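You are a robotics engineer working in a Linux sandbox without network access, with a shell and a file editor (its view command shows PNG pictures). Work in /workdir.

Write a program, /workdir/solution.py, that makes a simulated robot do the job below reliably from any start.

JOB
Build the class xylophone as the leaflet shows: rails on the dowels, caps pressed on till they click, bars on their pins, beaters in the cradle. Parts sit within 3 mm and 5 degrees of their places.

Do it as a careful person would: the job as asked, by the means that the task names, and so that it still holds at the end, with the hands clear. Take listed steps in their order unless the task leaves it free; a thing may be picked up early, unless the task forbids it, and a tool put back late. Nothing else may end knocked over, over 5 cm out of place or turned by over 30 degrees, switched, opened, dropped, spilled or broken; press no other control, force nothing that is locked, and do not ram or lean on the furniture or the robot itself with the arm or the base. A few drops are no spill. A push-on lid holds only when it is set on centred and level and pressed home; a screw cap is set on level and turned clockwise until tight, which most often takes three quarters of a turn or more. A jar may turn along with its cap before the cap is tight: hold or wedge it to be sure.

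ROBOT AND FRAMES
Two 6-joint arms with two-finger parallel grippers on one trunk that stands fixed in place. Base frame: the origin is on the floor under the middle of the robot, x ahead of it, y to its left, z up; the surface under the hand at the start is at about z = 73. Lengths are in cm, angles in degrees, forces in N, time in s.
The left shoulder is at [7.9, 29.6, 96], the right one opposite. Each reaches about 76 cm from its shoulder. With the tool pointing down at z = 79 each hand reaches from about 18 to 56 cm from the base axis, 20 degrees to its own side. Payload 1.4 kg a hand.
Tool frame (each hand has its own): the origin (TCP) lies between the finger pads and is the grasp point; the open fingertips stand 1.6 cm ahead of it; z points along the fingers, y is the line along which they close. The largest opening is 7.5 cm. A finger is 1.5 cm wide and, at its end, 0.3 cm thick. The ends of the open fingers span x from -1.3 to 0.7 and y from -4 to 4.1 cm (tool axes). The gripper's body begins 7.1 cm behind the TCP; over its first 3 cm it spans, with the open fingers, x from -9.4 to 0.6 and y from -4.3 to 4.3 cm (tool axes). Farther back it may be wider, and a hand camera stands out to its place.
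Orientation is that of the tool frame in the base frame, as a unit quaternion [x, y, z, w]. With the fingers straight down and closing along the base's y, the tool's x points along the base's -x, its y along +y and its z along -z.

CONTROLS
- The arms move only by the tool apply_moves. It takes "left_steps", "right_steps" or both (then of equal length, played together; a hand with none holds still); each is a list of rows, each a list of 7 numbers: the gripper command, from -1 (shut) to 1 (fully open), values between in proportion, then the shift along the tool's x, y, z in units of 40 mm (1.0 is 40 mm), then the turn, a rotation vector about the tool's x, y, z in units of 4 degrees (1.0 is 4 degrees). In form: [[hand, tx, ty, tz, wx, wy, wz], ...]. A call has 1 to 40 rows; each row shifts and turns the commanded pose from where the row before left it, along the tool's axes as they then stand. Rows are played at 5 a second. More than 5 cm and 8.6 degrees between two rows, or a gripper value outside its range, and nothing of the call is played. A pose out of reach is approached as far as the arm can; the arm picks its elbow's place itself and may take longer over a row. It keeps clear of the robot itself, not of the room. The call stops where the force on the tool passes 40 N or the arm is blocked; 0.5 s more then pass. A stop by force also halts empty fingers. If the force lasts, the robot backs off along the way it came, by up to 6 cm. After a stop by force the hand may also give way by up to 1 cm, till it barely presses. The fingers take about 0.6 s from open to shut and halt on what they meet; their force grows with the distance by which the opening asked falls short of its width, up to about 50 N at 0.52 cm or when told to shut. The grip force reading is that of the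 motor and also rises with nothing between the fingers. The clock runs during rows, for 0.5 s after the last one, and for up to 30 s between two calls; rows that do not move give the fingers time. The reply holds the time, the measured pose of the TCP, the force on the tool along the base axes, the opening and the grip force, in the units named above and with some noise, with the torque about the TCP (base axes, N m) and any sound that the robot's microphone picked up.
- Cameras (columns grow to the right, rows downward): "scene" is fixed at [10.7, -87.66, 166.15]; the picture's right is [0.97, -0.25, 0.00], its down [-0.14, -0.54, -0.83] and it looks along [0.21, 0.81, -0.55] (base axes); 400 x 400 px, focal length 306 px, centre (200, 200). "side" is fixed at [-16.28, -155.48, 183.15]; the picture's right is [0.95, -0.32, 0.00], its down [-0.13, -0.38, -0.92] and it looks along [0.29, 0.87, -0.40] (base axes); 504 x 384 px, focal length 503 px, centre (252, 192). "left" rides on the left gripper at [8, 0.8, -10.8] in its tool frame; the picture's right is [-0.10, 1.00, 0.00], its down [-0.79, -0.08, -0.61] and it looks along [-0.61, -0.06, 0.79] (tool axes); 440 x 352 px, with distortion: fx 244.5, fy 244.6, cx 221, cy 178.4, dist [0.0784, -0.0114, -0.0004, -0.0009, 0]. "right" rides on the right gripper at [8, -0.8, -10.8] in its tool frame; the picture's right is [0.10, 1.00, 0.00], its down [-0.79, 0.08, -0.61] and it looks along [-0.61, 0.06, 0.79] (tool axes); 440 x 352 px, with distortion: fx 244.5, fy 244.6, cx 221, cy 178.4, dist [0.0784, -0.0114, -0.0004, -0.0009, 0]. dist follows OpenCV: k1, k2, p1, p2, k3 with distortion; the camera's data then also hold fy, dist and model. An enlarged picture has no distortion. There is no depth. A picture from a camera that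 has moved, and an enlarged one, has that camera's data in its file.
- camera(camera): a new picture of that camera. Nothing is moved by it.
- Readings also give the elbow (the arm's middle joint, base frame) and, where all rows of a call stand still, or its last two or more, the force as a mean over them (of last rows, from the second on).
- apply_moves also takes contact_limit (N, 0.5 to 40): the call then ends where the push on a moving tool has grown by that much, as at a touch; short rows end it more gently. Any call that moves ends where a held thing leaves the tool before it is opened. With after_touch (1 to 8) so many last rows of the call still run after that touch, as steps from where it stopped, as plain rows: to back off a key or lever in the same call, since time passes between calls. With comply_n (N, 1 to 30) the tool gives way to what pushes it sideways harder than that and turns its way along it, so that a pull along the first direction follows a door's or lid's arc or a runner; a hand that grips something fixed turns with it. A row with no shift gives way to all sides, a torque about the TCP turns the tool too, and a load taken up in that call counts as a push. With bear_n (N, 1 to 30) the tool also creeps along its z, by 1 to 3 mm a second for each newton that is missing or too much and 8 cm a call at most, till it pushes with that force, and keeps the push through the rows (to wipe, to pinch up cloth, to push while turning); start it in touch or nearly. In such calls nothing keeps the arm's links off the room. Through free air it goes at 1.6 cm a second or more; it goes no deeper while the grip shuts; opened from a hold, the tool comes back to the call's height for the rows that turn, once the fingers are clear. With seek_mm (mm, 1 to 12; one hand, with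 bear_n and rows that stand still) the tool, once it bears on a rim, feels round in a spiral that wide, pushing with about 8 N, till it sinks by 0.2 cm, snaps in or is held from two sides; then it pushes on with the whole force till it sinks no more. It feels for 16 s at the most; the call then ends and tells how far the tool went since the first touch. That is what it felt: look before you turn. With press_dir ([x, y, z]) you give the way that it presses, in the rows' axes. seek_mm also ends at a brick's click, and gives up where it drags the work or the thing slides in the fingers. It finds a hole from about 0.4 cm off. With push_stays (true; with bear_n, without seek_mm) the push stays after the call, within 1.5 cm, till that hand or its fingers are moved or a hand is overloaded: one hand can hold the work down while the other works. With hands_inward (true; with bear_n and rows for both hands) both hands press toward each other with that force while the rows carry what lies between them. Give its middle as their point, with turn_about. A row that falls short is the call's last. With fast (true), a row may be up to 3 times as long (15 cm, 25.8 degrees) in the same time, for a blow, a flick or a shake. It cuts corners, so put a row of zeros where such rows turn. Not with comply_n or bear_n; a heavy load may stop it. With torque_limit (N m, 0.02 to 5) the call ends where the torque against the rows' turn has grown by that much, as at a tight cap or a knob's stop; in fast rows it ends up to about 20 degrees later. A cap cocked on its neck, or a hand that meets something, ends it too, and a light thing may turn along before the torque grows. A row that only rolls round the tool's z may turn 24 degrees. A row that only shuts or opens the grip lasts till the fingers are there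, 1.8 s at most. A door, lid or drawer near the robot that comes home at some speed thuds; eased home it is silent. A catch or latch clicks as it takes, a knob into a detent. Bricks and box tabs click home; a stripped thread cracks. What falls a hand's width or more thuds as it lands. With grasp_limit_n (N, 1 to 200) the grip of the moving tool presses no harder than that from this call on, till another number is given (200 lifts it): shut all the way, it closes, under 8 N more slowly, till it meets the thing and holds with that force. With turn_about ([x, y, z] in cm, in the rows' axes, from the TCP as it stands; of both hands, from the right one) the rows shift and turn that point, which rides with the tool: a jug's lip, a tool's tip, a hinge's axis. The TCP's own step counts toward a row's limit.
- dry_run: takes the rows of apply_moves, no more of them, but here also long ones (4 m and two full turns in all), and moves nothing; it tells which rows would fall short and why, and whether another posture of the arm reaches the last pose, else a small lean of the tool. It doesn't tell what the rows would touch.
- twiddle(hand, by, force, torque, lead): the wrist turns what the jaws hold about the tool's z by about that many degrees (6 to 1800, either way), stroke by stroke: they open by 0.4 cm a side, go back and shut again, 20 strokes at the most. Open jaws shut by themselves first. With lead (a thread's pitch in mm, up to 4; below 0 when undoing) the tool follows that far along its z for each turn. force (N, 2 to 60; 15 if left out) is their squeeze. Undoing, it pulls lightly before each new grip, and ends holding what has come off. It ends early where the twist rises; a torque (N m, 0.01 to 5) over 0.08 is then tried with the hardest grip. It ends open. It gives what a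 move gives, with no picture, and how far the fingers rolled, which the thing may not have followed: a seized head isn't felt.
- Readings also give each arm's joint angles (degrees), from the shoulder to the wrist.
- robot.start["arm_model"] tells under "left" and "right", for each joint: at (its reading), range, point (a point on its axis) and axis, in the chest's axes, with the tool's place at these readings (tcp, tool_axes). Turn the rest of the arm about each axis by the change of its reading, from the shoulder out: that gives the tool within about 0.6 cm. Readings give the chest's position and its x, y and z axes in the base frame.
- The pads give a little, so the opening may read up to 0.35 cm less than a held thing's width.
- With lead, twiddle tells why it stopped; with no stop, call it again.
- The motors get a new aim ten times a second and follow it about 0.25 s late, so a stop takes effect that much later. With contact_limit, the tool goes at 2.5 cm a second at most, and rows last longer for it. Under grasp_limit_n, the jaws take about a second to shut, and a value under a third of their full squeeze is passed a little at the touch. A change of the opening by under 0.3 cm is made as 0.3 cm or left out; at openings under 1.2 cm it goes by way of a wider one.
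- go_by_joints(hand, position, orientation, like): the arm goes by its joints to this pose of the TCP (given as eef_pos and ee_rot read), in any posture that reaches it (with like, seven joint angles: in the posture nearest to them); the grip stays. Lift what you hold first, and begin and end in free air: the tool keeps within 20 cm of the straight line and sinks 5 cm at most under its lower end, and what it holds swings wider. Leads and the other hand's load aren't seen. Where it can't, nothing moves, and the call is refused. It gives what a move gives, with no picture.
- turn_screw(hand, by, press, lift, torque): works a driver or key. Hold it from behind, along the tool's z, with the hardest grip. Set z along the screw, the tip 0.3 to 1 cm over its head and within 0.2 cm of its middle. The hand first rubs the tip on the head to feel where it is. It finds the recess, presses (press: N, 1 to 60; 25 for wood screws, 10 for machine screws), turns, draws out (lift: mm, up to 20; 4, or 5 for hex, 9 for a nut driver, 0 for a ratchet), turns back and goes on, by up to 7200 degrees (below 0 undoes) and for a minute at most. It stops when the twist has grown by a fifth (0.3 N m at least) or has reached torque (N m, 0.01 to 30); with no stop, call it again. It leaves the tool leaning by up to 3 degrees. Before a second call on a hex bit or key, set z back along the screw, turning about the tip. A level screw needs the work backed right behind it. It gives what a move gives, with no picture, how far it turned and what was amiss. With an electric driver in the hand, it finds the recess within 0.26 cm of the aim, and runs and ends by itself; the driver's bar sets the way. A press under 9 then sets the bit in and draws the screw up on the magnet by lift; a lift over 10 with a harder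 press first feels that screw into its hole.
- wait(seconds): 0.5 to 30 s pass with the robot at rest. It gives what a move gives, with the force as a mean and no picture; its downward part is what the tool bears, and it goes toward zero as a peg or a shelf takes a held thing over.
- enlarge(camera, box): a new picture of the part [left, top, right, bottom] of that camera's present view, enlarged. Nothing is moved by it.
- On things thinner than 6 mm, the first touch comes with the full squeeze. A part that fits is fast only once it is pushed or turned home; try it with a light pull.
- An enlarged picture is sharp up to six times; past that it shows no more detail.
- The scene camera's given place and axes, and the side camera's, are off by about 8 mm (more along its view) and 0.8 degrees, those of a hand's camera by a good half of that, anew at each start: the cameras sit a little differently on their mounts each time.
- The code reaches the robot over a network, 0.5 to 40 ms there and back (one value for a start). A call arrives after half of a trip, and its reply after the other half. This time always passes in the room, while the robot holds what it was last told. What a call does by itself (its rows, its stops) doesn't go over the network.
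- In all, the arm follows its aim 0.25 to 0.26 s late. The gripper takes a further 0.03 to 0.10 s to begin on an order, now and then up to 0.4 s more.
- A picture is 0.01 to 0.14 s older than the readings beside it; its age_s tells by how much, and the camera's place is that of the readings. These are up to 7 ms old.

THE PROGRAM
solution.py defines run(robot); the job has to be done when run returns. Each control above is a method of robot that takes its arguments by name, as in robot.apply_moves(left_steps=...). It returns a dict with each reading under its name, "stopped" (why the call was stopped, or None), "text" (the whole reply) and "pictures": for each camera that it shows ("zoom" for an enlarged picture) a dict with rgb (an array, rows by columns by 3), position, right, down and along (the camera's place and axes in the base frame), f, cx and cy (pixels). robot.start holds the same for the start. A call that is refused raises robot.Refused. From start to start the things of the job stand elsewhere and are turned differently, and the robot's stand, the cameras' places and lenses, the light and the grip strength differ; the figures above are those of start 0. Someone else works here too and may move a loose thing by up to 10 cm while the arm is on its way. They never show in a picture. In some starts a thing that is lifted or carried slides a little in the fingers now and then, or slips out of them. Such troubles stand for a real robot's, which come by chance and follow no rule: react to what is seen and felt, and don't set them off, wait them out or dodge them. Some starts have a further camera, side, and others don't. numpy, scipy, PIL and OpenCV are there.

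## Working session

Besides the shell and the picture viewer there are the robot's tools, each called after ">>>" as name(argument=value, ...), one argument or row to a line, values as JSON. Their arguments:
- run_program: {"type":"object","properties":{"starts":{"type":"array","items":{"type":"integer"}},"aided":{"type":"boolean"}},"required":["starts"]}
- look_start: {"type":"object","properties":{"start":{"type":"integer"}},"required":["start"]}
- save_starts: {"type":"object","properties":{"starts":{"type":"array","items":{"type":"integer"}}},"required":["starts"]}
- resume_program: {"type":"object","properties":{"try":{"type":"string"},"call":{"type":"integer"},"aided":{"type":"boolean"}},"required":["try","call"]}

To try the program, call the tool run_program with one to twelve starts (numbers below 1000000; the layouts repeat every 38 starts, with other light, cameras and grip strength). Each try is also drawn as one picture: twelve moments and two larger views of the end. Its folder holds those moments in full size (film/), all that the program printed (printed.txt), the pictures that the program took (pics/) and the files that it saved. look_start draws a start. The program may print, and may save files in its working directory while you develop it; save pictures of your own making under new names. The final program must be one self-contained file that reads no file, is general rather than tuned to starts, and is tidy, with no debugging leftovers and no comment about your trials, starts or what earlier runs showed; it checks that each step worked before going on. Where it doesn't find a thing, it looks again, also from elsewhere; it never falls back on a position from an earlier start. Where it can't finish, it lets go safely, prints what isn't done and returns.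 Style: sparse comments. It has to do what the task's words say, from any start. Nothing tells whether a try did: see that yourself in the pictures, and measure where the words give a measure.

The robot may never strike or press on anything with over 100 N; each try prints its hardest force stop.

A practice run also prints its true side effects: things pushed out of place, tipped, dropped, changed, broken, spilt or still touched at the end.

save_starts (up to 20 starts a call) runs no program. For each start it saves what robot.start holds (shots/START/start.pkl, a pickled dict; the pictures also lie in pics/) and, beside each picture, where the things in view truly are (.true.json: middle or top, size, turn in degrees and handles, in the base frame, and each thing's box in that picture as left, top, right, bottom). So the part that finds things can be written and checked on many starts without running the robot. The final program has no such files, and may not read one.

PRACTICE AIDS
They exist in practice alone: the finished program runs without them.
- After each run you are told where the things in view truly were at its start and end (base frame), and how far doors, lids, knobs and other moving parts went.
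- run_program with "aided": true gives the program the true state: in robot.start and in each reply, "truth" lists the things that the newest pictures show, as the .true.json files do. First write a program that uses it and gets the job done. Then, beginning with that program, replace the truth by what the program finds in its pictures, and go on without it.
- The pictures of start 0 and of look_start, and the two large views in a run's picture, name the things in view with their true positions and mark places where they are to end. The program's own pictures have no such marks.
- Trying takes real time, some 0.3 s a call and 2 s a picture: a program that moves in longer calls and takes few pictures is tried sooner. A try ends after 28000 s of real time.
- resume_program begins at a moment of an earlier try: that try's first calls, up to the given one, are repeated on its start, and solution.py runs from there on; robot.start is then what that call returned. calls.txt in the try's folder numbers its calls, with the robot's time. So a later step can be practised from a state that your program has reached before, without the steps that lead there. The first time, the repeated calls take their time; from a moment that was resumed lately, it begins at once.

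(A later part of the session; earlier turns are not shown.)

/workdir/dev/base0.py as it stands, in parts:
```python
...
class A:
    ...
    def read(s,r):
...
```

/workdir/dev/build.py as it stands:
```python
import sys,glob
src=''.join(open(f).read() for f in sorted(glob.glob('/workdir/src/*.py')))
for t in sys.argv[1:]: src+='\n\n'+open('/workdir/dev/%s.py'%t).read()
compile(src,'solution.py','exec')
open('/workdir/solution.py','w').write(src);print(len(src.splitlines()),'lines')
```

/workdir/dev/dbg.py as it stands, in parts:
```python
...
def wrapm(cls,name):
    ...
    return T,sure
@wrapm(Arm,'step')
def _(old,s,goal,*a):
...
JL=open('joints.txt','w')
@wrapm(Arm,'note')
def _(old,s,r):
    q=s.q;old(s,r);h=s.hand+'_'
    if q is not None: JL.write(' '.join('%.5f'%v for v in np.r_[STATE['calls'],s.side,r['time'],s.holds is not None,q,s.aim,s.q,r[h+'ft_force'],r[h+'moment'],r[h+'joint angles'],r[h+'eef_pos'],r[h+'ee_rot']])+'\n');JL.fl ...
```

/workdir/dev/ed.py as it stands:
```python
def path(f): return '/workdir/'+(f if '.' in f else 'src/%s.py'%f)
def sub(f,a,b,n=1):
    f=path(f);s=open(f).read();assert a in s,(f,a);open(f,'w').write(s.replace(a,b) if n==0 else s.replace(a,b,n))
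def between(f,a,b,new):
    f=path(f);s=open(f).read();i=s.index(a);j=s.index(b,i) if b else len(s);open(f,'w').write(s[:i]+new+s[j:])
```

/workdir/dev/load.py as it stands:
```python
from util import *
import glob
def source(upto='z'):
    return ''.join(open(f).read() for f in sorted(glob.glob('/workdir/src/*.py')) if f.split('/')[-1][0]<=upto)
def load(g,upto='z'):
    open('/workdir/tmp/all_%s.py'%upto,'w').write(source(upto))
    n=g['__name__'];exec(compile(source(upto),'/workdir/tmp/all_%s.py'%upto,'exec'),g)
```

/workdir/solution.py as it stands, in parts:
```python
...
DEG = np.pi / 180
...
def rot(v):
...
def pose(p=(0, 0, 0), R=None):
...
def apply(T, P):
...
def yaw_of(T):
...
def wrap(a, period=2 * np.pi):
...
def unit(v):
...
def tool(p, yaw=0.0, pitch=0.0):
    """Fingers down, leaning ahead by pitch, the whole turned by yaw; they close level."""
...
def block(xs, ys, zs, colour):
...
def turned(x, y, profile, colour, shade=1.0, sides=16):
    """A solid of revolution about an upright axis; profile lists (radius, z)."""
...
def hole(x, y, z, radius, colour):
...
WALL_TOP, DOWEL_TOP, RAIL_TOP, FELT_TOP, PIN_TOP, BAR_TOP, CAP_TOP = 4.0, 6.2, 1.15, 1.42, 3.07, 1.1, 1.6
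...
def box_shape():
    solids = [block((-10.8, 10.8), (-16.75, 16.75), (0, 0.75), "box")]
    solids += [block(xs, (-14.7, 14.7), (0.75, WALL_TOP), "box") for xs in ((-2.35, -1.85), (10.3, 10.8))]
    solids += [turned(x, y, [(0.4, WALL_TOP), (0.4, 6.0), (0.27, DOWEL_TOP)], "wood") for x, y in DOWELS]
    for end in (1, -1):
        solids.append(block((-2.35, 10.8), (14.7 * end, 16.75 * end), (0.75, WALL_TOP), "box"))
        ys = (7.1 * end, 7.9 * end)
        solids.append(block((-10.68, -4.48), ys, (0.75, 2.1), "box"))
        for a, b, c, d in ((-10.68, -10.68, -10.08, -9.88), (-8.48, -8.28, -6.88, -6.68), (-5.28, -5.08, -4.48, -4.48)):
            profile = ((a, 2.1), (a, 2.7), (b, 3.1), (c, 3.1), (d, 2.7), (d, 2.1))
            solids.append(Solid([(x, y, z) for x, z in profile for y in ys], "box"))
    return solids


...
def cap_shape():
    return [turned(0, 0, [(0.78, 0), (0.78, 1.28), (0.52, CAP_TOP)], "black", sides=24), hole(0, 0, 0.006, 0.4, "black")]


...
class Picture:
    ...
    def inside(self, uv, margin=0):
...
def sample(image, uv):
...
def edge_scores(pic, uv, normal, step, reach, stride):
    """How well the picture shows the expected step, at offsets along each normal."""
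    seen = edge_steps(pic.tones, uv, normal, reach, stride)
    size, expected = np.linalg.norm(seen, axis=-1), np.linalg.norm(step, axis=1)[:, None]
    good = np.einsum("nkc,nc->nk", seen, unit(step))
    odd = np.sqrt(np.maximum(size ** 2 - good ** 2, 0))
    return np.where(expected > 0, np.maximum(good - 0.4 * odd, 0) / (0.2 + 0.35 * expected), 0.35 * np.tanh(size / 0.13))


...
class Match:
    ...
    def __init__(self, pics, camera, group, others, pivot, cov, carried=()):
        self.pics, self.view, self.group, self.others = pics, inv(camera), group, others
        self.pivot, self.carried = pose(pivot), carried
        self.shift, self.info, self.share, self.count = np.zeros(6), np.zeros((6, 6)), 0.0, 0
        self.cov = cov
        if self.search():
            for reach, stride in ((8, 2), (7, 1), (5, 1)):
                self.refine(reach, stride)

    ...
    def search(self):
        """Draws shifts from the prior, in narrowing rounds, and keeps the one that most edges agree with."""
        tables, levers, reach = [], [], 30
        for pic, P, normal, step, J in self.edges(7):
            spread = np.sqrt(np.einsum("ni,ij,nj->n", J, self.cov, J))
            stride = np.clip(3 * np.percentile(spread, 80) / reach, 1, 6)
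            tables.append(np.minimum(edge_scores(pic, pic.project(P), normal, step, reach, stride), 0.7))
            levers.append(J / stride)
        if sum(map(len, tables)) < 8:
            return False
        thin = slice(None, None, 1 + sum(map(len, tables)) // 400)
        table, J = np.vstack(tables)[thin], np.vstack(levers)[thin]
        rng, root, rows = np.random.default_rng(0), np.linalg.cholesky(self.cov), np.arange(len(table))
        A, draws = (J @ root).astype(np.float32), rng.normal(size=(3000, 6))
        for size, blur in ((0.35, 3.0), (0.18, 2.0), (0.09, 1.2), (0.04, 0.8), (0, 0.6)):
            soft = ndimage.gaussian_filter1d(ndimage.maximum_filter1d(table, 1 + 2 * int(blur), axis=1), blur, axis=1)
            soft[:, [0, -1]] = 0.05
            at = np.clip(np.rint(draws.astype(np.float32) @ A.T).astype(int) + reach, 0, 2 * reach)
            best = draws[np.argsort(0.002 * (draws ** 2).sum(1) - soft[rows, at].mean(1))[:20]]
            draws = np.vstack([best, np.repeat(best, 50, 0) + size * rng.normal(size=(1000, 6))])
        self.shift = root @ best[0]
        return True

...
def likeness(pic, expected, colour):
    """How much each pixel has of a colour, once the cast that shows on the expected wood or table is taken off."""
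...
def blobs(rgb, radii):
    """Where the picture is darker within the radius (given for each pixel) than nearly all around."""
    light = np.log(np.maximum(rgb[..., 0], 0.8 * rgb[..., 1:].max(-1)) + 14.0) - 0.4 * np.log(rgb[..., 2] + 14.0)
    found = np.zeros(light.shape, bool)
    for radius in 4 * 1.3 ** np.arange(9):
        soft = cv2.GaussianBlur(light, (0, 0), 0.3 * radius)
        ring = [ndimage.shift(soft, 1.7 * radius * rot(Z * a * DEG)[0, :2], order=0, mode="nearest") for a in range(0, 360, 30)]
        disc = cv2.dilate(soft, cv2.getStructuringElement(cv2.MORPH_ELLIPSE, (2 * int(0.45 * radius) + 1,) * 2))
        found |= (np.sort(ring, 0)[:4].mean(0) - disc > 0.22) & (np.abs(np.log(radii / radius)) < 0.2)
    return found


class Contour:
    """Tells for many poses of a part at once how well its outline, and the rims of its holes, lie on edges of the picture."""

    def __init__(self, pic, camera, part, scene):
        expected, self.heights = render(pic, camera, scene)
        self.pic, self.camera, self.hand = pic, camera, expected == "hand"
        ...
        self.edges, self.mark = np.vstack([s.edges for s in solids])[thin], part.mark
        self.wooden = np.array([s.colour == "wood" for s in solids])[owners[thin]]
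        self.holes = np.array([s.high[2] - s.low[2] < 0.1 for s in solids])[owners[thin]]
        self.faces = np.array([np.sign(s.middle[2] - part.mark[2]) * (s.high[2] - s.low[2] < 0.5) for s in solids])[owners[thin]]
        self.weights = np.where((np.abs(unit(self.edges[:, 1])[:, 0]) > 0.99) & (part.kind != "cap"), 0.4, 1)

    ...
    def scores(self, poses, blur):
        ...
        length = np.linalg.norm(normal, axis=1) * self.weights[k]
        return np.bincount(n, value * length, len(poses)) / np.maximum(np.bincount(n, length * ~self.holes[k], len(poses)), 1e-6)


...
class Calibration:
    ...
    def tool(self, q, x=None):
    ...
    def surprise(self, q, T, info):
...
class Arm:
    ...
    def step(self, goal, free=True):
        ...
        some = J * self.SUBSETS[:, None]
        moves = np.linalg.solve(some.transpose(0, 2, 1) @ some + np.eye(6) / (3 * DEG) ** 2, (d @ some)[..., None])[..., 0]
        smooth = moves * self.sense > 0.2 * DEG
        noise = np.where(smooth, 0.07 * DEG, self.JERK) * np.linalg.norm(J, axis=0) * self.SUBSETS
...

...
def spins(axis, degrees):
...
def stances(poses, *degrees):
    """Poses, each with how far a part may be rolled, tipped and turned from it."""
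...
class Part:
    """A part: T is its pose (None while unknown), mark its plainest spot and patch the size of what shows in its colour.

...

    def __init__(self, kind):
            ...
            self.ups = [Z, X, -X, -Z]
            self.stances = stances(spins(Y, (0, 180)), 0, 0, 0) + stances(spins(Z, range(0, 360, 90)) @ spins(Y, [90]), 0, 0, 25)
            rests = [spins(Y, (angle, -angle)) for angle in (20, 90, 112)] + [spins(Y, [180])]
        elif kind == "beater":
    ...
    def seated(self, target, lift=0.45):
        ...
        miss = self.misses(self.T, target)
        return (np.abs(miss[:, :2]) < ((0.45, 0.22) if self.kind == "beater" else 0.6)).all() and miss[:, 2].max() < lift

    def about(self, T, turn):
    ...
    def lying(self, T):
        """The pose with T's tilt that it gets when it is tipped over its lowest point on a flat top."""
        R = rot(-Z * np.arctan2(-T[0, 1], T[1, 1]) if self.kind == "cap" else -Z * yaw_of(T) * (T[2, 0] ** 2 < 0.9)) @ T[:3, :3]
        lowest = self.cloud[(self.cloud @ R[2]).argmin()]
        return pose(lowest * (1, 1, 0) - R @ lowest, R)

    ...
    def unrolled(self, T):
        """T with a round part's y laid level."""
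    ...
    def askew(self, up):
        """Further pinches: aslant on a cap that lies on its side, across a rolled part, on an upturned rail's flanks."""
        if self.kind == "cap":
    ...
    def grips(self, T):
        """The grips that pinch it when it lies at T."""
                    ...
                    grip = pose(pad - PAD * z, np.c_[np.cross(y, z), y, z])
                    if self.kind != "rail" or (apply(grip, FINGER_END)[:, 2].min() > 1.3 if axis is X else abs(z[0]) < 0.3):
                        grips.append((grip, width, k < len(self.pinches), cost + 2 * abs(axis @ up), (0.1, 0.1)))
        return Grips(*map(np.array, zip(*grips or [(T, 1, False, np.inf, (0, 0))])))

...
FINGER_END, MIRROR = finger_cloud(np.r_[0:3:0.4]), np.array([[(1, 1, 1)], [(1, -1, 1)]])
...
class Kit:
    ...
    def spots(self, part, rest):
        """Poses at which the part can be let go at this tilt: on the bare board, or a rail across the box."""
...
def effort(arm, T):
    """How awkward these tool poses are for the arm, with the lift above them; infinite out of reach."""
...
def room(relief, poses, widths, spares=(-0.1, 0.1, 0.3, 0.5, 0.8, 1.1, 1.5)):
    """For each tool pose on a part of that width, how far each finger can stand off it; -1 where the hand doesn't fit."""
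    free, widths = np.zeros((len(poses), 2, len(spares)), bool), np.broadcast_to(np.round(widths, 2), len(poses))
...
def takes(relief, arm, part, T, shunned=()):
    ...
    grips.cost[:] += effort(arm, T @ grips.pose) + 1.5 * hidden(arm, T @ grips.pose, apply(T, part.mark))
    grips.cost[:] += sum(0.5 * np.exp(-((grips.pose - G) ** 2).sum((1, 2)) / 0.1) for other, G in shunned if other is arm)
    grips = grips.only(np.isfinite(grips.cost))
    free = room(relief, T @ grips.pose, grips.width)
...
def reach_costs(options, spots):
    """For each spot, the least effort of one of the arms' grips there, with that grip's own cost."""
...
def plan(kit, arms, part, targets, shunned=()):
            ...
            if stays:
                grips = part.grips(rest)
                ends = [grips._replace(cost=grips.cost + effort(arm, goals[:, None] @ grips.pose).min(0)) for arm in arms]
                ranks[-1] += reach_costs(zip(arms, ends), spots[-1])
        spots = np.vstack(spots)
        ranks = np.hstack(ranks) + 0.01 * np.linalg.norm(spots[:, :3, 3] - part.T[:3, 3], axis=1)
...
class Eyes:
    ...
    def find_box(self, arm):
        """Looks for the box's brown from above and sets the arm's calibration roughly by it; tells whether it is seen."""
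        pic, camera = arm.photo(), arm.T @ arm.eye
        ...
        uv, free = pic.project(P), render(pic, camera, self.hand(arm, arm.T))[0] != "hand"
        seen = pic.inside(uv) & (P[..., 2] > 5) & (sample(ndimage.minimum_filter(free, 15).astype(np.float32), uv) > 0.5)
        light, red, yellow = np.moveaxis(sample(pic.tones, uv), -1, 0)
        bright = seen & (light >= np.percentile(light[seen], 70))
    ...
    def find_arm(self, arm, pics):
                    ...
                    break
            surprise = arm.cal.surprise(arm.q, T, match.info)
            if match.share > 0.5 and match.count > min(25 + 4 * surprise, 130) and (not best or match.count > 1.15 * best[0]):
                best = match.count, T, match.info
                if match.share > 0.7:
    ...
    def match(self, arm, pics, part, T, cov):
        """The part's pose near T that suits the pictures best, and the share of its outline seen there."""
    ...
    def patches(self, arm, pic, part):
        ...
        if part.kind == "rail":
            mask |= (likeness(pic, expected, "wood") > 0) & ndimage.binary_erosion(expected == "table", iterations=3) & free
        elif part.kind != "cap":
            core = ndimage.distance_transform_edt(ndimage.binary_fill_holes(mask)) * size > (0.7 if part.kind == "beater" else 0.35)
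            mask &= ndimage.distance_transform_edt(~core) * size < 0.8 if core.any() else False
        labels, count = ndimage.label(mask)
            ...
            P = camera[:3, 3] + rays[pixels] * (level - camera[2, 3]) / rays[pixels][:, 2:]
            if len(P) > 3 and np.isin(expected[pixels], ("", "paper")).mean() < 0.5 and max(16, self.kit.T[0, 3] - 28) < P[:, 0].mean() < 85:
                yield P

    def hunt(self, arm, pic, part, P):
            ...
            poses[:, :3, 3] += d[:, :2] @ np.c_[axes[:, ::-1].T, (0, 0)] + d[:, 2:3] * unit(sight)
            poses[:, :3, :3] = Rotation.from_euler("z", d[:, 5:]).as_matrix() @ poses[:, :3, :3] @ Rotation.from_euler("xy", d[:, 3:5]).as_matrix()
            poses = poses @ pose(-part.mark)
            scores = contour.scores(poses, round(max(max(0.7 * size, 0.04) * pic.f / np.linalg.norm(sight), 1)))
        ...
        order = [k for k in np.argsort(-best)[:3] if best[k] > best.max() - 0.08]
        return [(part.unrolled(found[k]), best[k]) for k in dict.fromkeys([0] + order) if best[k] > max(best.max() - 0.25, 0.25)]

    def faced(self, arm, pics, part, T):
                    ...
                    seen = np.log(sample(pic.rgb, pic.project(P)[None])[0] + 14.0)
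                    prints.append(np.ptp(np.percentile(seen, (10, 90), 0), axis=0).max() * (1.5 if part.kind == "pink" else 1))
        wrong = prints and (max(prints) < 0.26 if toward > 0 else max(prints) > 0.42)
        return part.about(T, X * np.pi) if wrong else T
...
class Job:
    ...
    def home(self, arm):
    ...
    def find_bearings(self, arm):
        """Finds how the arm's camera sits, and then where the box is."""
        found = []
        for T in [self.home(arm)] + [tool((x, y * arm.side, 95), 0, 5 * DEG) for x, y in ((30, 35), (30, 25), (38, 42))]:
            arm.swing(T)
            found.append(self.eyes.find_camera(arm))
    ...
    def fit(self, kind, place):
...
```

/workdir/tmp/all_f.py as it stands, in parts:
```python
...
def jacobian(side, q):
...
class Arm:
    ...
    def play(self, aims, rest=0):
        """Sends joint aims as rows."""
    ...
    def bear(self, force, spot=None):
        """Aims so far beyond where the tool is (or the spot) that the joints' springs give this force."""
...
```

```bash
cd /workdir && cp -r src tmp/src_pre_tidy && cd dev && cat > e.py <<'E'
from ed import *
sub('b_model','''    return [turned(0, 0, [(0.78, 0), (0.78, 1.28), (0.52, CAP_TOP)], "black", sides=24), hole(0, 0, 0.006, 0.4, "black")]''',
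'''    profile = [(0.78, 0), (0.78, 1.28), (0.52, CAP_TOP)]
    return [turned(0, 0, profile, "black", sides=24), hole(0, 0, 0.006, 0.4, "black")]''')
sub('b_model','''        for a, b, c, d in ((-10.68, -10.68, -10.08, -9.88), (-8.48, -8.28, -6.88, -6.68), (-5.28, -5.08, -4.48, -4.48)):
''','''        for a, b, c, d in teeth:
''')
sub('b_model','''    for end in (1, -1):
        solids.append(block((-2.35, 10.8)''','''    teeth = (-10.68, -10.68, -10.08, -9.88), (-8.48, -8.28, -6.88, -6.68), (-5.28, -5.08, -4.48, -4.48)
    for end in (1, -1):
        solids.append(block((-2.35, 10.8)''')
sub('c_vision','''    return np.where(expected > 0, np.maximum(good - 0.4 * odd, 0) / (0.2 + 0.35 * expected), 0.35 * np.tanh(size / 0.13))''',
'''    plain = np.maximum(good - 0.4 * odd, 0) / (0.2 + 0.35 * expected)
    return np.where(expected > 0, plain, 0.35 * np.tanh(size / 0.13))''')
sub('c_vision','''        ring = [ndimage.shift(soft, 1.7 * radius * rot(Z * a * DEG)[0, :2], order=0, mode="nearest") for a in range(0, 360, 30)]
''','''        offsets = [1.7 * radius * rot(Z * a * DEG)[0, :2] for a in range(0, 360, 30)]
        ring = [ndimage.shift(soft, offset, order=0, mode="nearest") for offset in offsets]
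''')
sub('c_vision','"""Tells for many poses of a part at once how well its outline, and the rims of its holes, lie on edges of the picture."""',
'"""Tells for many poses of a part at once how well its outline and its holes\' rims lie on edges of the picture."""')
sub('c_vision','''        self.wooden = np.array([s.colour == "wood" for s in solids])[owners[thin]]
        self.holes = np.array([s.high[2] - s.low[2] < 0.1 for s in solids])[owners[thin]]
        self.faces = np.array([np.sign(s.middle[2] - part.mark[2]) * (s.high[2] - s.low[2] < 0.5) for s in solids])[owners[thin]]
''','''        owners = [solids[k] for k in owners[thin]]
        self.wooden = np.array([s.colour == "wood" for s in owners])
        self.holes = np.array([s.high[2] - s.low[2] < 0.1 for s in owners])
        self.faces = np.array([np.sign(s.middle[2] - part.mark[2]) * (s.high[2] - s.low[2] < 0.5) for s in owners])
''')
sub('c_vision','''        return np.bincount(n, value * length, len(poses)) / np.maximum(np.bincount(n, length * ~self.holes[k], len(poses)), 1e-6)''',
'''        total = np.bincount(n, length * ~self.holes[k], len(poses))
        return np.bincount(n, value * length, len(poses)) / np.maximum(total, 1e-6)''')
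sub('c_vision','''            spread = np.sqrt(np.einsum("ni,ij,nj->n", J, self.cov, J))
            stride = np.clip(3 * np.percentile(spread, 80) / reach, 1, 6)''','''            play = np.sqrt(np.einsum("ni,ij,nj->n", J, self.cov, J))
            stride = np.clip(3 * np.percentile(play, 80) / reach, 1, 6)''')
sub('c_vision','''        self.pivot, self.carried = pose(pivot), carried
        self.shift, self.info, self.share, self.count = np.zeros(6), np.zeros((6, 6)), 0.0, 0
        self.cov = cov
''','''        self.pivot, self.carried, self.cov = pose(pivot), carried, cov
        self.shift, self.info, self.share, self.count = np.zeros(6), np.zeros((6, 6)), 0.0, 0
''')
sub('d_arm','''        moves = np.linalg.solve(some.transpose(0, 2, 1) @ some + np.eye(6) / (3 * DEG) ** 2, (d @ some)[..., None])[..., 0]
''','''        damped = some.transpose(0, 2, 1) @ some + np.eye(6) / (3 * DEG) ** 2
        moves = np.linalg.solve(damped, (d @ some)[..., None])[..., 0]
''')
sub('e_kit','"""A part: T is its pose (None while unknown), mark its plainest spot and patch the size of what shows in its colour.',
'"""A part: T is its pose (None while unknown), mark its plainest spot, patch the size of what shows in its colour.')
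sub('e_kit','''            self.stances = stances(spins(Y, (0, 180)), 0, 0, 0) + stances(spins(Z, range(0, 360, 90)) @ spins(Y, [90]), 0, 0, 25)
''','''            sideways = spins(Z, range(0, 360, 90)) @ spins(Y, [90])
            self.stances = stances(spins(Y, (0, 180)), 0, 0, 0) + stances(sideways, 0, 0, 25)
''')
sub('e_kit','''        return (np.abs(miss[:, :2]) < ((0.45, 0.22) if self.kind == "beater" else 0.6)).all() and miss[:, 2].max() < lift
''','''        play = (0.45, 0.22) if self.kind == "beater" else 0.6
        return (np.abs(miss[:, :2]) < play).all() and miss[:, 2].max() < lift
''')
sub('e_kit','''        R = rot(-Z * np.arctan2(-T[0, 1], T[1, 1]) if self.kind == "cap" else -Z * yaw_of(T) * (T[2, 0] ** 2 < 0.9)) @ T[:3, :3]
''','''        yaw = np.arctan2(-T[0, 1], T[1, 1]) if self.kind == "cap" else yaw_of(T) * (T[2, 0] ** 2 < 0.9)
        R = rot(-Z * yaw) @ T[:3, :3]
''')
sub('e_kit','"""Further pinches: aslant on a cap that lies on its side, across a rolled part, on an upturned rail\'s flanks."""',
'"""Further pinches: aslant on a cap on its side, across a rolled part, on an upturned rail\'s flanks."""')
sub('e_kit','''                    if self.kind != "rail" or (apply(grip, FINGER_END)[:, 2].min() > 1.3 if axis is X else abs(z[0]) < 0.3):
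                        grips.append((grip, width, k < len(self.pinches), cost + 2 * abs(axis @ up), (0.1, 0.1)))
''','''                    if self.kind == "rail" and axis is X and apply(grip, FINGER_END)[:, 2].min() <= 1.3:
                        continue
                    if self.kind != "rail" or axis is X or abs(z[0]) < 0.3:
                        grips.append((grip, width, k < len(self.pinches), cost + 2 * abs(axis @ up), (0.1, 0.1)))
''')
sub('f_plan','"""For each tool pose on a part of that width, how far each finger can stand off it; -1 where the hand doesn\'t fit."""',
'"""For each tool pose on a part of that width, how far each finger can stand off; -1 if the hand doesn\'t fit."""')
sub('f_plan','''    grips.cost[:] += sum(0.5 * np.exp(-((grips.pose - G) ** 2).sum((1, 2)) / 0.1) for other, G in shunned if other is arm)
''','''    for tried in (G for other, G in shunned if other is arm):
        grips.cost[:] += 0.5 * np.exp(-((grips.pose - tried) ** 2).sum((1, 2)) / 0.1)
''')
sub('f_plan','''                grips = part.grips(rest)
                ends = [grips._replace(cost=grips.cost + effort(arm, goals[:, None] @ grips.pose).min(0)) for arm in arms]
                ranks[-1] += reach_costs(zip(arms, ends), spots[-1])
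''','''                grips = part.grips(rest)
                costs = [grips.cost + effort(arm, goals[:, None] @ grips.pose).min(0) for arm in arms]
                ranks[-1] += reach_costs(zip(arms, (grips._replace(cost=cost) for cost in costs)), spots[-1])
''')
sub('g_eyes','"""Looks for the box\'s brown from above and sets the arm\'s calibration roughly by it; tells whether it is seen."""',
'"""Looks for the box\'s brown from above and calibrates the arm roughly by it; tells whether it is seen."""')
sub('g_eyes','''        seen = pic.inside(uv) & (P[..., 2] > 5) & (sample(ndimage.minimum_filter(free, 15).astype(np.float32), uv) > 0.5)
''','''        free = ndimage.minimum_filter(free, 15).astype(np.float32)
        seen = pic.inside(uv) & (P[..., 2] > 5) & (sample(free, uv) > 0.5)
''')
sub('g_eyes','''            surprise = arm.cal.surprise(arm.q, T, match.info)
            if match.share > 0.5 and match.count > min(25 + 4 * surprise, 130) and (not best or match.count > 1.15 * best[0]):
''','''            needed = min(25 + 4 * arm.cal.surprise(arm.q, T, match.info), 130)
            if match.share > 0.5 and match.count > needed and (not best or match.count > 1.15 * best[0]):
''')
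sub('g_eyes','''            mask |= (likeness(pic, expected, "wood") > 0) & ndimage.binary_erosion(expected == "table", iterations=3) & free
''','''            table = ndimage.binary_erosion(expected == "table", iterations=3)
            mask |= (likeness(pic, expected, "wood") > 0) & table & free
''')
sub('g_eyes','''            core = ndimage.distance_transform_edt(ndimage.binary_fill_holes(mask)) * size > (0.7 if part.kind == "beater" else 0.35)
''','''            inside = ndimage.distance_transform_edt(ndimage.binary_fill_holes(mask)) * size
            core = inside > (0.7 if part.kind == "beater" else 0.35)
''')
sub('g_eyes','''            if len(P) > 3 and np.isin(expected[pixels], ("", "paper")).mean() < 0.5 and max(16, self.kit.T[0, 3] - 28) < P[:, 0].mean() < 85:
''','''            grounded = np.isin(expected[pixels], ("", "paper")).mean() < 0.5
            if len(P) > 3 and grounded and max(16, self.kit.T[0, 3] - 28) < P[:, 0].mean() < 85:
''')
sub('g_eyes','''            poses[:, :3, :3] = Rotation.from_euler("z", d[:, 5:]).as_matrix() @ poses[:, :3, :3] @ Rotation.from_euler("xy", d[:, 3:5]).as_matrix()
''','''            turns, tilts = Rotation.from_euler("z", d[:, 5:]), Rotation.from_euler("xy", d[:, 3:5])
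            poses[:, :3, :3] = turns.as_matrix() @ poses[:, :3, :3] @ tilts.as_matrix()
''')
sub('g_eyes','''        return [(part.unrolled(found[k]), best[k]) for k in dict.fromkeys([0] + order) if best[k] > max(best.max() - 0.25, 0.25)]
''','''        least = max(best.max() - 0.25, 0.25)
        return [(part.unrolled(found[k]), best[k]) for k in dict.fromkeys([0] + order) if best[k] > least]
''')
sub('g_eyes','''                    prints.append(np.ptp(np.percentile(seen, (10, 90), 0), axis=0).max() * (1.5 if part.kind == "pink" else 1))
''','''                    contrast = np.ptp(np.percentile(seen, (10, 90), 0), axis=0).max()
                    prints.append(contrast * (1.5 if part.kind == "pink" else 1))
''')
sub('h_job','''        found = []
        for T in [self.home(arm)] + [tool((x, y * arm.side, 95), 0, 5 * DEG) for x, y in ((30, 35), (30, 25), (38, 42))]:
''','''        found, others = [], [tool((x, y * arm.side, 95), 0, 5 * DEG) for x, y in ((30, 35), (30, 25), (38, 42))]
        for T in [self.home(arm)] + others:
''')
E
python3 e.py; cd ..; awk 'length>120{print FILENAME":"FNR": "length}' src/*.py; python3 dev/build.py; python3 -m pyflakes solution.py 2>&1 | head; python3 - <<'E'
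import re,ast
s=open('/workdir/solution.py').read();t=ast.parse(s)
names=[n.name for n in ast.walk(t) if isinstance(n,(ast.FunctionDef,ast.ClassDef))]
for n in ast.walk(t):
    if isinstance(n,ast.Name) and isinstance(n.ctx,ast.Store) and n.id.isupper(): names.append(n.id)
    if isinstance(n,ast.Attribute) and isinstance(n.ctx,ast.Store): names.append(n.attr)
print([n for n in set(names) if len(re.findall(r'\b'+n+r'\b',s))<2])
E
```

```text
1882 lines
python3.13: No module named pyflakes
['wrap']
```

```bash
cd /workdir && grep -n "wrap(" dev/mock.py dev/fake.py dev/dbg.py dev/drop.py dev/replay.py | grep -v wrapm | head -3; cd dev && cat > e.py <<'E'
from ed import *
between('a_kin','def wrap(','def unit(','')
E
python3 e.py; cd ..; python3 dev/build.py; python3 - <<'E'
import re,ast
s=open('/workdir/solution.py').read();t=ast.parse(s)
for f in ast.walk(t):
    if isinstance(f,ast.FunctionDef):
        st={n.id for n in ast.walk(f) if isinstance(n,ast.Name) and isinstance(n.ctx,ast.Store)}|{a.arg for a in f.args.args}
        ld={n.id for n in ast.walk(f) if isinstance(n,ast.Name) and isinstance(n.ctx,ast.Load)}
        u=st-ld-{'_','self'}
        if u: print(f.name,u)
E
grep -n "bear(" solution.py; grep -n "\.force\b" solution.py; (timeout 500 python3 dev/mock.py 5 2>&1 | tail -5 | cut -c1-600)
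```

```text
1878 lines
828:    def bear(self, force, spot=None):
1724:                arm.bear(-Z * force)
1752:                    arm.bear(-Z * force)
1753:        arm.bear(-Z * 0)
695:        self.gap, self.force = own["finger_gap"], np.array(own.get("mean force", own["ft_force"]))
MOCK hand hits right [47.83  -4.239 82.091]
not in place: []
```

```bash
cd /workdir && grep -n "hand hits" -B8 dev/mock.py | cut -c1-220 | tail -14; grep -n "MOCK" -B6 tmp/mock5/log.txt | cut -c1-200 | tail -20
```

```text
44-        q=np.clip(a.q,aim-Arm.LAGS[1],aim-Arm.LAGS[0]);p=a.holds
45-        if p and s.depth(a,q)>max(0,s.depth(a,a.q))+1e-3:
46-            d=s.depth(a,q)
47-            if d>.6 and a.cal.tool(q)[2,3]>a.T[2,3]-.2: print('MOCK bump',p.kind,a.T[:3,3])
48-            if p.kind=='cap' and d>1.2 and not p.fitted and s.place(p,a.T@inv(a.grip)) is not None: p.fitted=True;s.heard='snap'
49-            q=a.cal.joints(shifted(a.T,-Z*max(0,-s.depth(a,a.q)))) if s.depth(a,a.q)<-.05 else a.q
50-        a.q=q
51-        if p: p.T=a.T@inv(a.grip)
52:        elif s.relief.gaps(a.T,hand_cloud(round(a.gap,1)))<-.3 and a.T[2,3]>82: print('MOCK hand hits',a.hand,a.T[:3,3])grep: tmp/mock5/log.txt: No such file or directory
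```

```bash
cd /workdir && ls tmp/mock5 2>/dev/null | head; ls -dt tmp/mock* | head -3; sed -n 1,30p dev/mock.py | cut -c1-240; tail -12 dev/mock.py | cut -c1-240
```

```text
tmp/mock5
tmp/mock2
tmp/mock19
"""offline smoke test: python3 mock.py LAYOUT [setup-code]; runs /workdir/solution.py (built with dbg) in tmp/mockK"""
import sys,os,pickle,time,traceback
os.environ['OMP_NUM_THREADS']='1'
sys.path.insert(0,'/workdir/dev')
from load import *
from truth import truth
from fake import kit_from
load(globals(),'f')
def grad(P,ax):
    a=np.roll(P,-1,ax)-P;b=np.roll(a,1,ax);return np.where(((a*a).sum(-1)<(b*b).sum(-1))[...,None],a,b)
class Mock:
    class Refused(Exception): pass
    def __init__(s,k):
        s.start=pickle.load(open(f'/workdir/shots/{k}/start.pkl','rb'));s.kit=kit_from(globals(),truth(k));s.t=0;s.A={};rng=np.random.default_rng(k);s.hook=None;s.heard=''
        free=iter([(-9,25),(-12,-27),(-14,33)])
        for p in s.kit.parts:
            if p.T is None: p.T=s.kit.T@flat(*next(free),0)
        for p in s.kit.parts:
            if p.kind in BARS: p.shape=p.shape+[block((e*(p.patch[0]/2-1.35)-.5,e*(p.patch[0]/2-1.35)+.5),ys,(1.09,1.103),'black' if p.kind=='yellow' else 'paper') for e in(1,-1) for ys in((-.5,-.25),(.25,.5))]
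            if p.kind=='beater': p.shape[0].rgb=p.shape[0].rgb*.8
        s.places=[(kind,s.kit.T@T) for kind,T in s.kit.steps()]
        for h in('left','right'):
            a=Arm.__new__(Arm);a.hand=h;a.side=1 if h=='left' else -1;a.q=None;a.clicked=False;a.cal=Calibration(a.side);a.note(s.start)
            a.cal.x[:6]=rng.normal(size=6)*1.2*DEG;a.cmd=fk(a.side,a.q);a.lens=s.start['pictures'][h];a.mount=inv(a.cmd)@Picture(a.lens).read;a.holds=None;s.A[h]=a
    def reply(s):
        r=dict(stopped=None,text='',time=s.t,pictures={})
        if s.heard: r['heard']=s.heard;s.heard=''
        for h,a in s.A.items():
            T=fk(a.side,a.q);an=a.q/DEG*np.where((0,1,1,1,0,0),1,-a.side)+(0,0,90,0,90,0)
            r.update({h+'_eef_pos':T[:3,3].round(2).tolist(),h+'_ee_rot':Rotation.from_matrix(T[:3,:3]).as_quat().round(3).tolist(),h+'_ft_force':[0,0,0],h+'_moment':[0,0,0],h+'_finger_gap':a.gap,h+'_joint angles':np.insert(an,2,0).round(1)
        P=apply(C,rays*np.minimum(de,500)[:,None]).reshape(176,220,3);n=np.abs(unit(np.cross(grad(P,0),grad(P,1))))
        d['rgb']=cv2.resize((rgb*(n@(.62,.72,1)/n.sum(-1).clip(.1))[...,None]).clip(0,255).astype(np.uint8),(440,352),interpolation=cv2.INTER_LINEAR)
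        return dict(stopped=None,text='',pictures=dict(zoom=d))
if __name__=='__main__':
    k=int(sys.argv[1]);m=Mock(k);kit=m.kit
    def put(i,x,y,yaw,axis=X,deg=0,z=0):
        p=kit.parts[i];p.T=kit.T@flat(x,y,z,yaw*DEG)@p.lying(pose(R=rot(axis*deg*DEG)))
    if len(sys.argv)>2: exec(sys.argv[2])
    m.relief=Relief(kit.obstacles());d='/workdir/tmp/mock%d'%k;os.system('rm -rf %s;mkdir -p %s'%(d,d));os.chdir(d)
    import runpy
    runpy.run_path('/workdir/solution.py')['run'](m)
    print('not in place:',[p.kind for p in kit.parts if m.place(p,p.T) is None])
```

```bash
cd /workdir/dev && cat > e.py <<'E'
from ed import *
between('d_arm','    def bear(self',None,'''    def bear(self, force):
        """Aims so far beyond where the tool is that the joints' springs give this force."""
        aim = self.q + self.lags.mean(0) + force @ jacobian(self.side, self.q)[:3] / self.STIFFNESS
        self.play([self.aim + (aim - self.aim) * (i + 1) / 3 for i in range(3)], 2)
''')
sub('d_arm','''        self.gap, self.force = own["finger_gap"], np.array(own.get("mean force", own["ft_force"]))
''','''        self.gap = own["finger_gap"]
''')
sub('dev/dbg.py',"@wrapm(Arm,'step')","""@wrapm(Arm,'note')
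def _(old,s,r):
    old(s,r);s.force=np.array(r.get(s.hand+'_mean force',r[s.hand+'_ft_force']))
@wrapm(Arm,'step')""")
sub('dev/mock.py',"print('MOCK hand hits',a.hand,a.T[:3,3])","print('MOCK hand hits',a.hand,a.T[:3,3],'t',s.t,'gap',a.gap)")
E
python3 e.py; cd ..; python3 dev/build.py dbg; (timeout 550 python3 dev/mock.py 5 2>&1 | tail -5 | cut -c1-700)
```

```text
2012 lines
MOCK hand hits right [47.83 -4.24 82.09] t 552.0999999999929 gap 2.885344949018205
rai@79 rai@124 cap@169 cap@209 cap@251 cap@292 red@333 set0 ora@406 yel@449 gre@495 tea@540 blu@585 pur@630 pin@676 set0 bea@750 bea@794 set2 | looks 12 real 105
not in place: []
```

```bash
cd /workdir && awk -F'[][ ]' '$3>=520&&$3<=560' tmp/mock5/log.txt | grep -v "step z" | cut -c1-190 | tail -22
```

```text
[632 526]   fingers 3.98 -> 3.98
[637 530]   reg r OK 0.93/152 [-0.    0.08 -0.02] [ 0.02 -0.01  0.09] sd [0.03 0.03 0.02]
[637 530]   see lying purple 1 [1.0]  [-0.01  0.01 -0.  ] [-0.01 -0.05  0.29] box [  2.79 -30.5    0.01] tilt 0.0 
[646 535]   reg r OK 0.91/72 [ 0.03 -0.16 -0.01] [-0.01 -0.01 -0.22] sd [0.03 0.04 0.03]
[646 535]   see lying purple 1 [1.0]  [ 0.01  0.03 -0.01] [-0.01  0.04  0.03] box [  2.8  -30.47  -0.  ] tilt 0.0 
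[647 536]   fingers 0.00 -> 2.39
[648 538] PUT purple [ 4.24 -8.    5.42]
[653 542]   reg r OK 0.90/536 [-0.05  0.08  0.  ] [-0.01  0.04  0.09] sd [0.02 0.02 0.02]
[653 542]   see held purple 1 [1.0] [-0.    0.    0.01] [-0.03  0.   -0.  ] box [ 4.17 -7.9   9.09] tilt 0.1
[661 546]   reg r OK 0.91/526 [-0.01  0.01 -0.  ] [0.02 0.   0.03] sd [0.02 0.02 0.02]
[661 546]   see held purple 1 [0.95] [ 0.01 -0.   -0.01] [-0.15 -0.06  0.01] box [ 4.22 -8.02  7.66] tilt 0.6
[670 551]   reg r OK 0.91/651 [-0.    0.01 -0.  ] [ 0.   -0.    0.01] sd [0.02 0.02 0.02]
[670 551]   see held purple 1 [0.99] [-0.01  0.    0.01] [-0.04  0.05 -0.02] box [ 4.23 -8.    5.43] tilt 0.8
[671 552]   fingers 2.89 -> 2.89
[673 555]   fingers 6.00 -> 6.00
[676 556]   reg r OK 0.90/759 [ 0.11 -0.18  0.  ] [-0.    0.   -0.22] sd [0.02 0.02 0.02]
[676 556]   see lying purple 1 [1.0]  [-0.01  0.01  0.  ] [0.   0.03 0.02] box [ 4.23 -7.99  5.42] tilt 0.0 
[676 556] PICK pink left at [26.28 36.19 74.21] up [ 0. -0.  1.] pitch -10 yaw -6 cost 2.7 open 2.5+1.5 to [26.5 14.  74.2] up [0. 0. 1.] cpu 1
```

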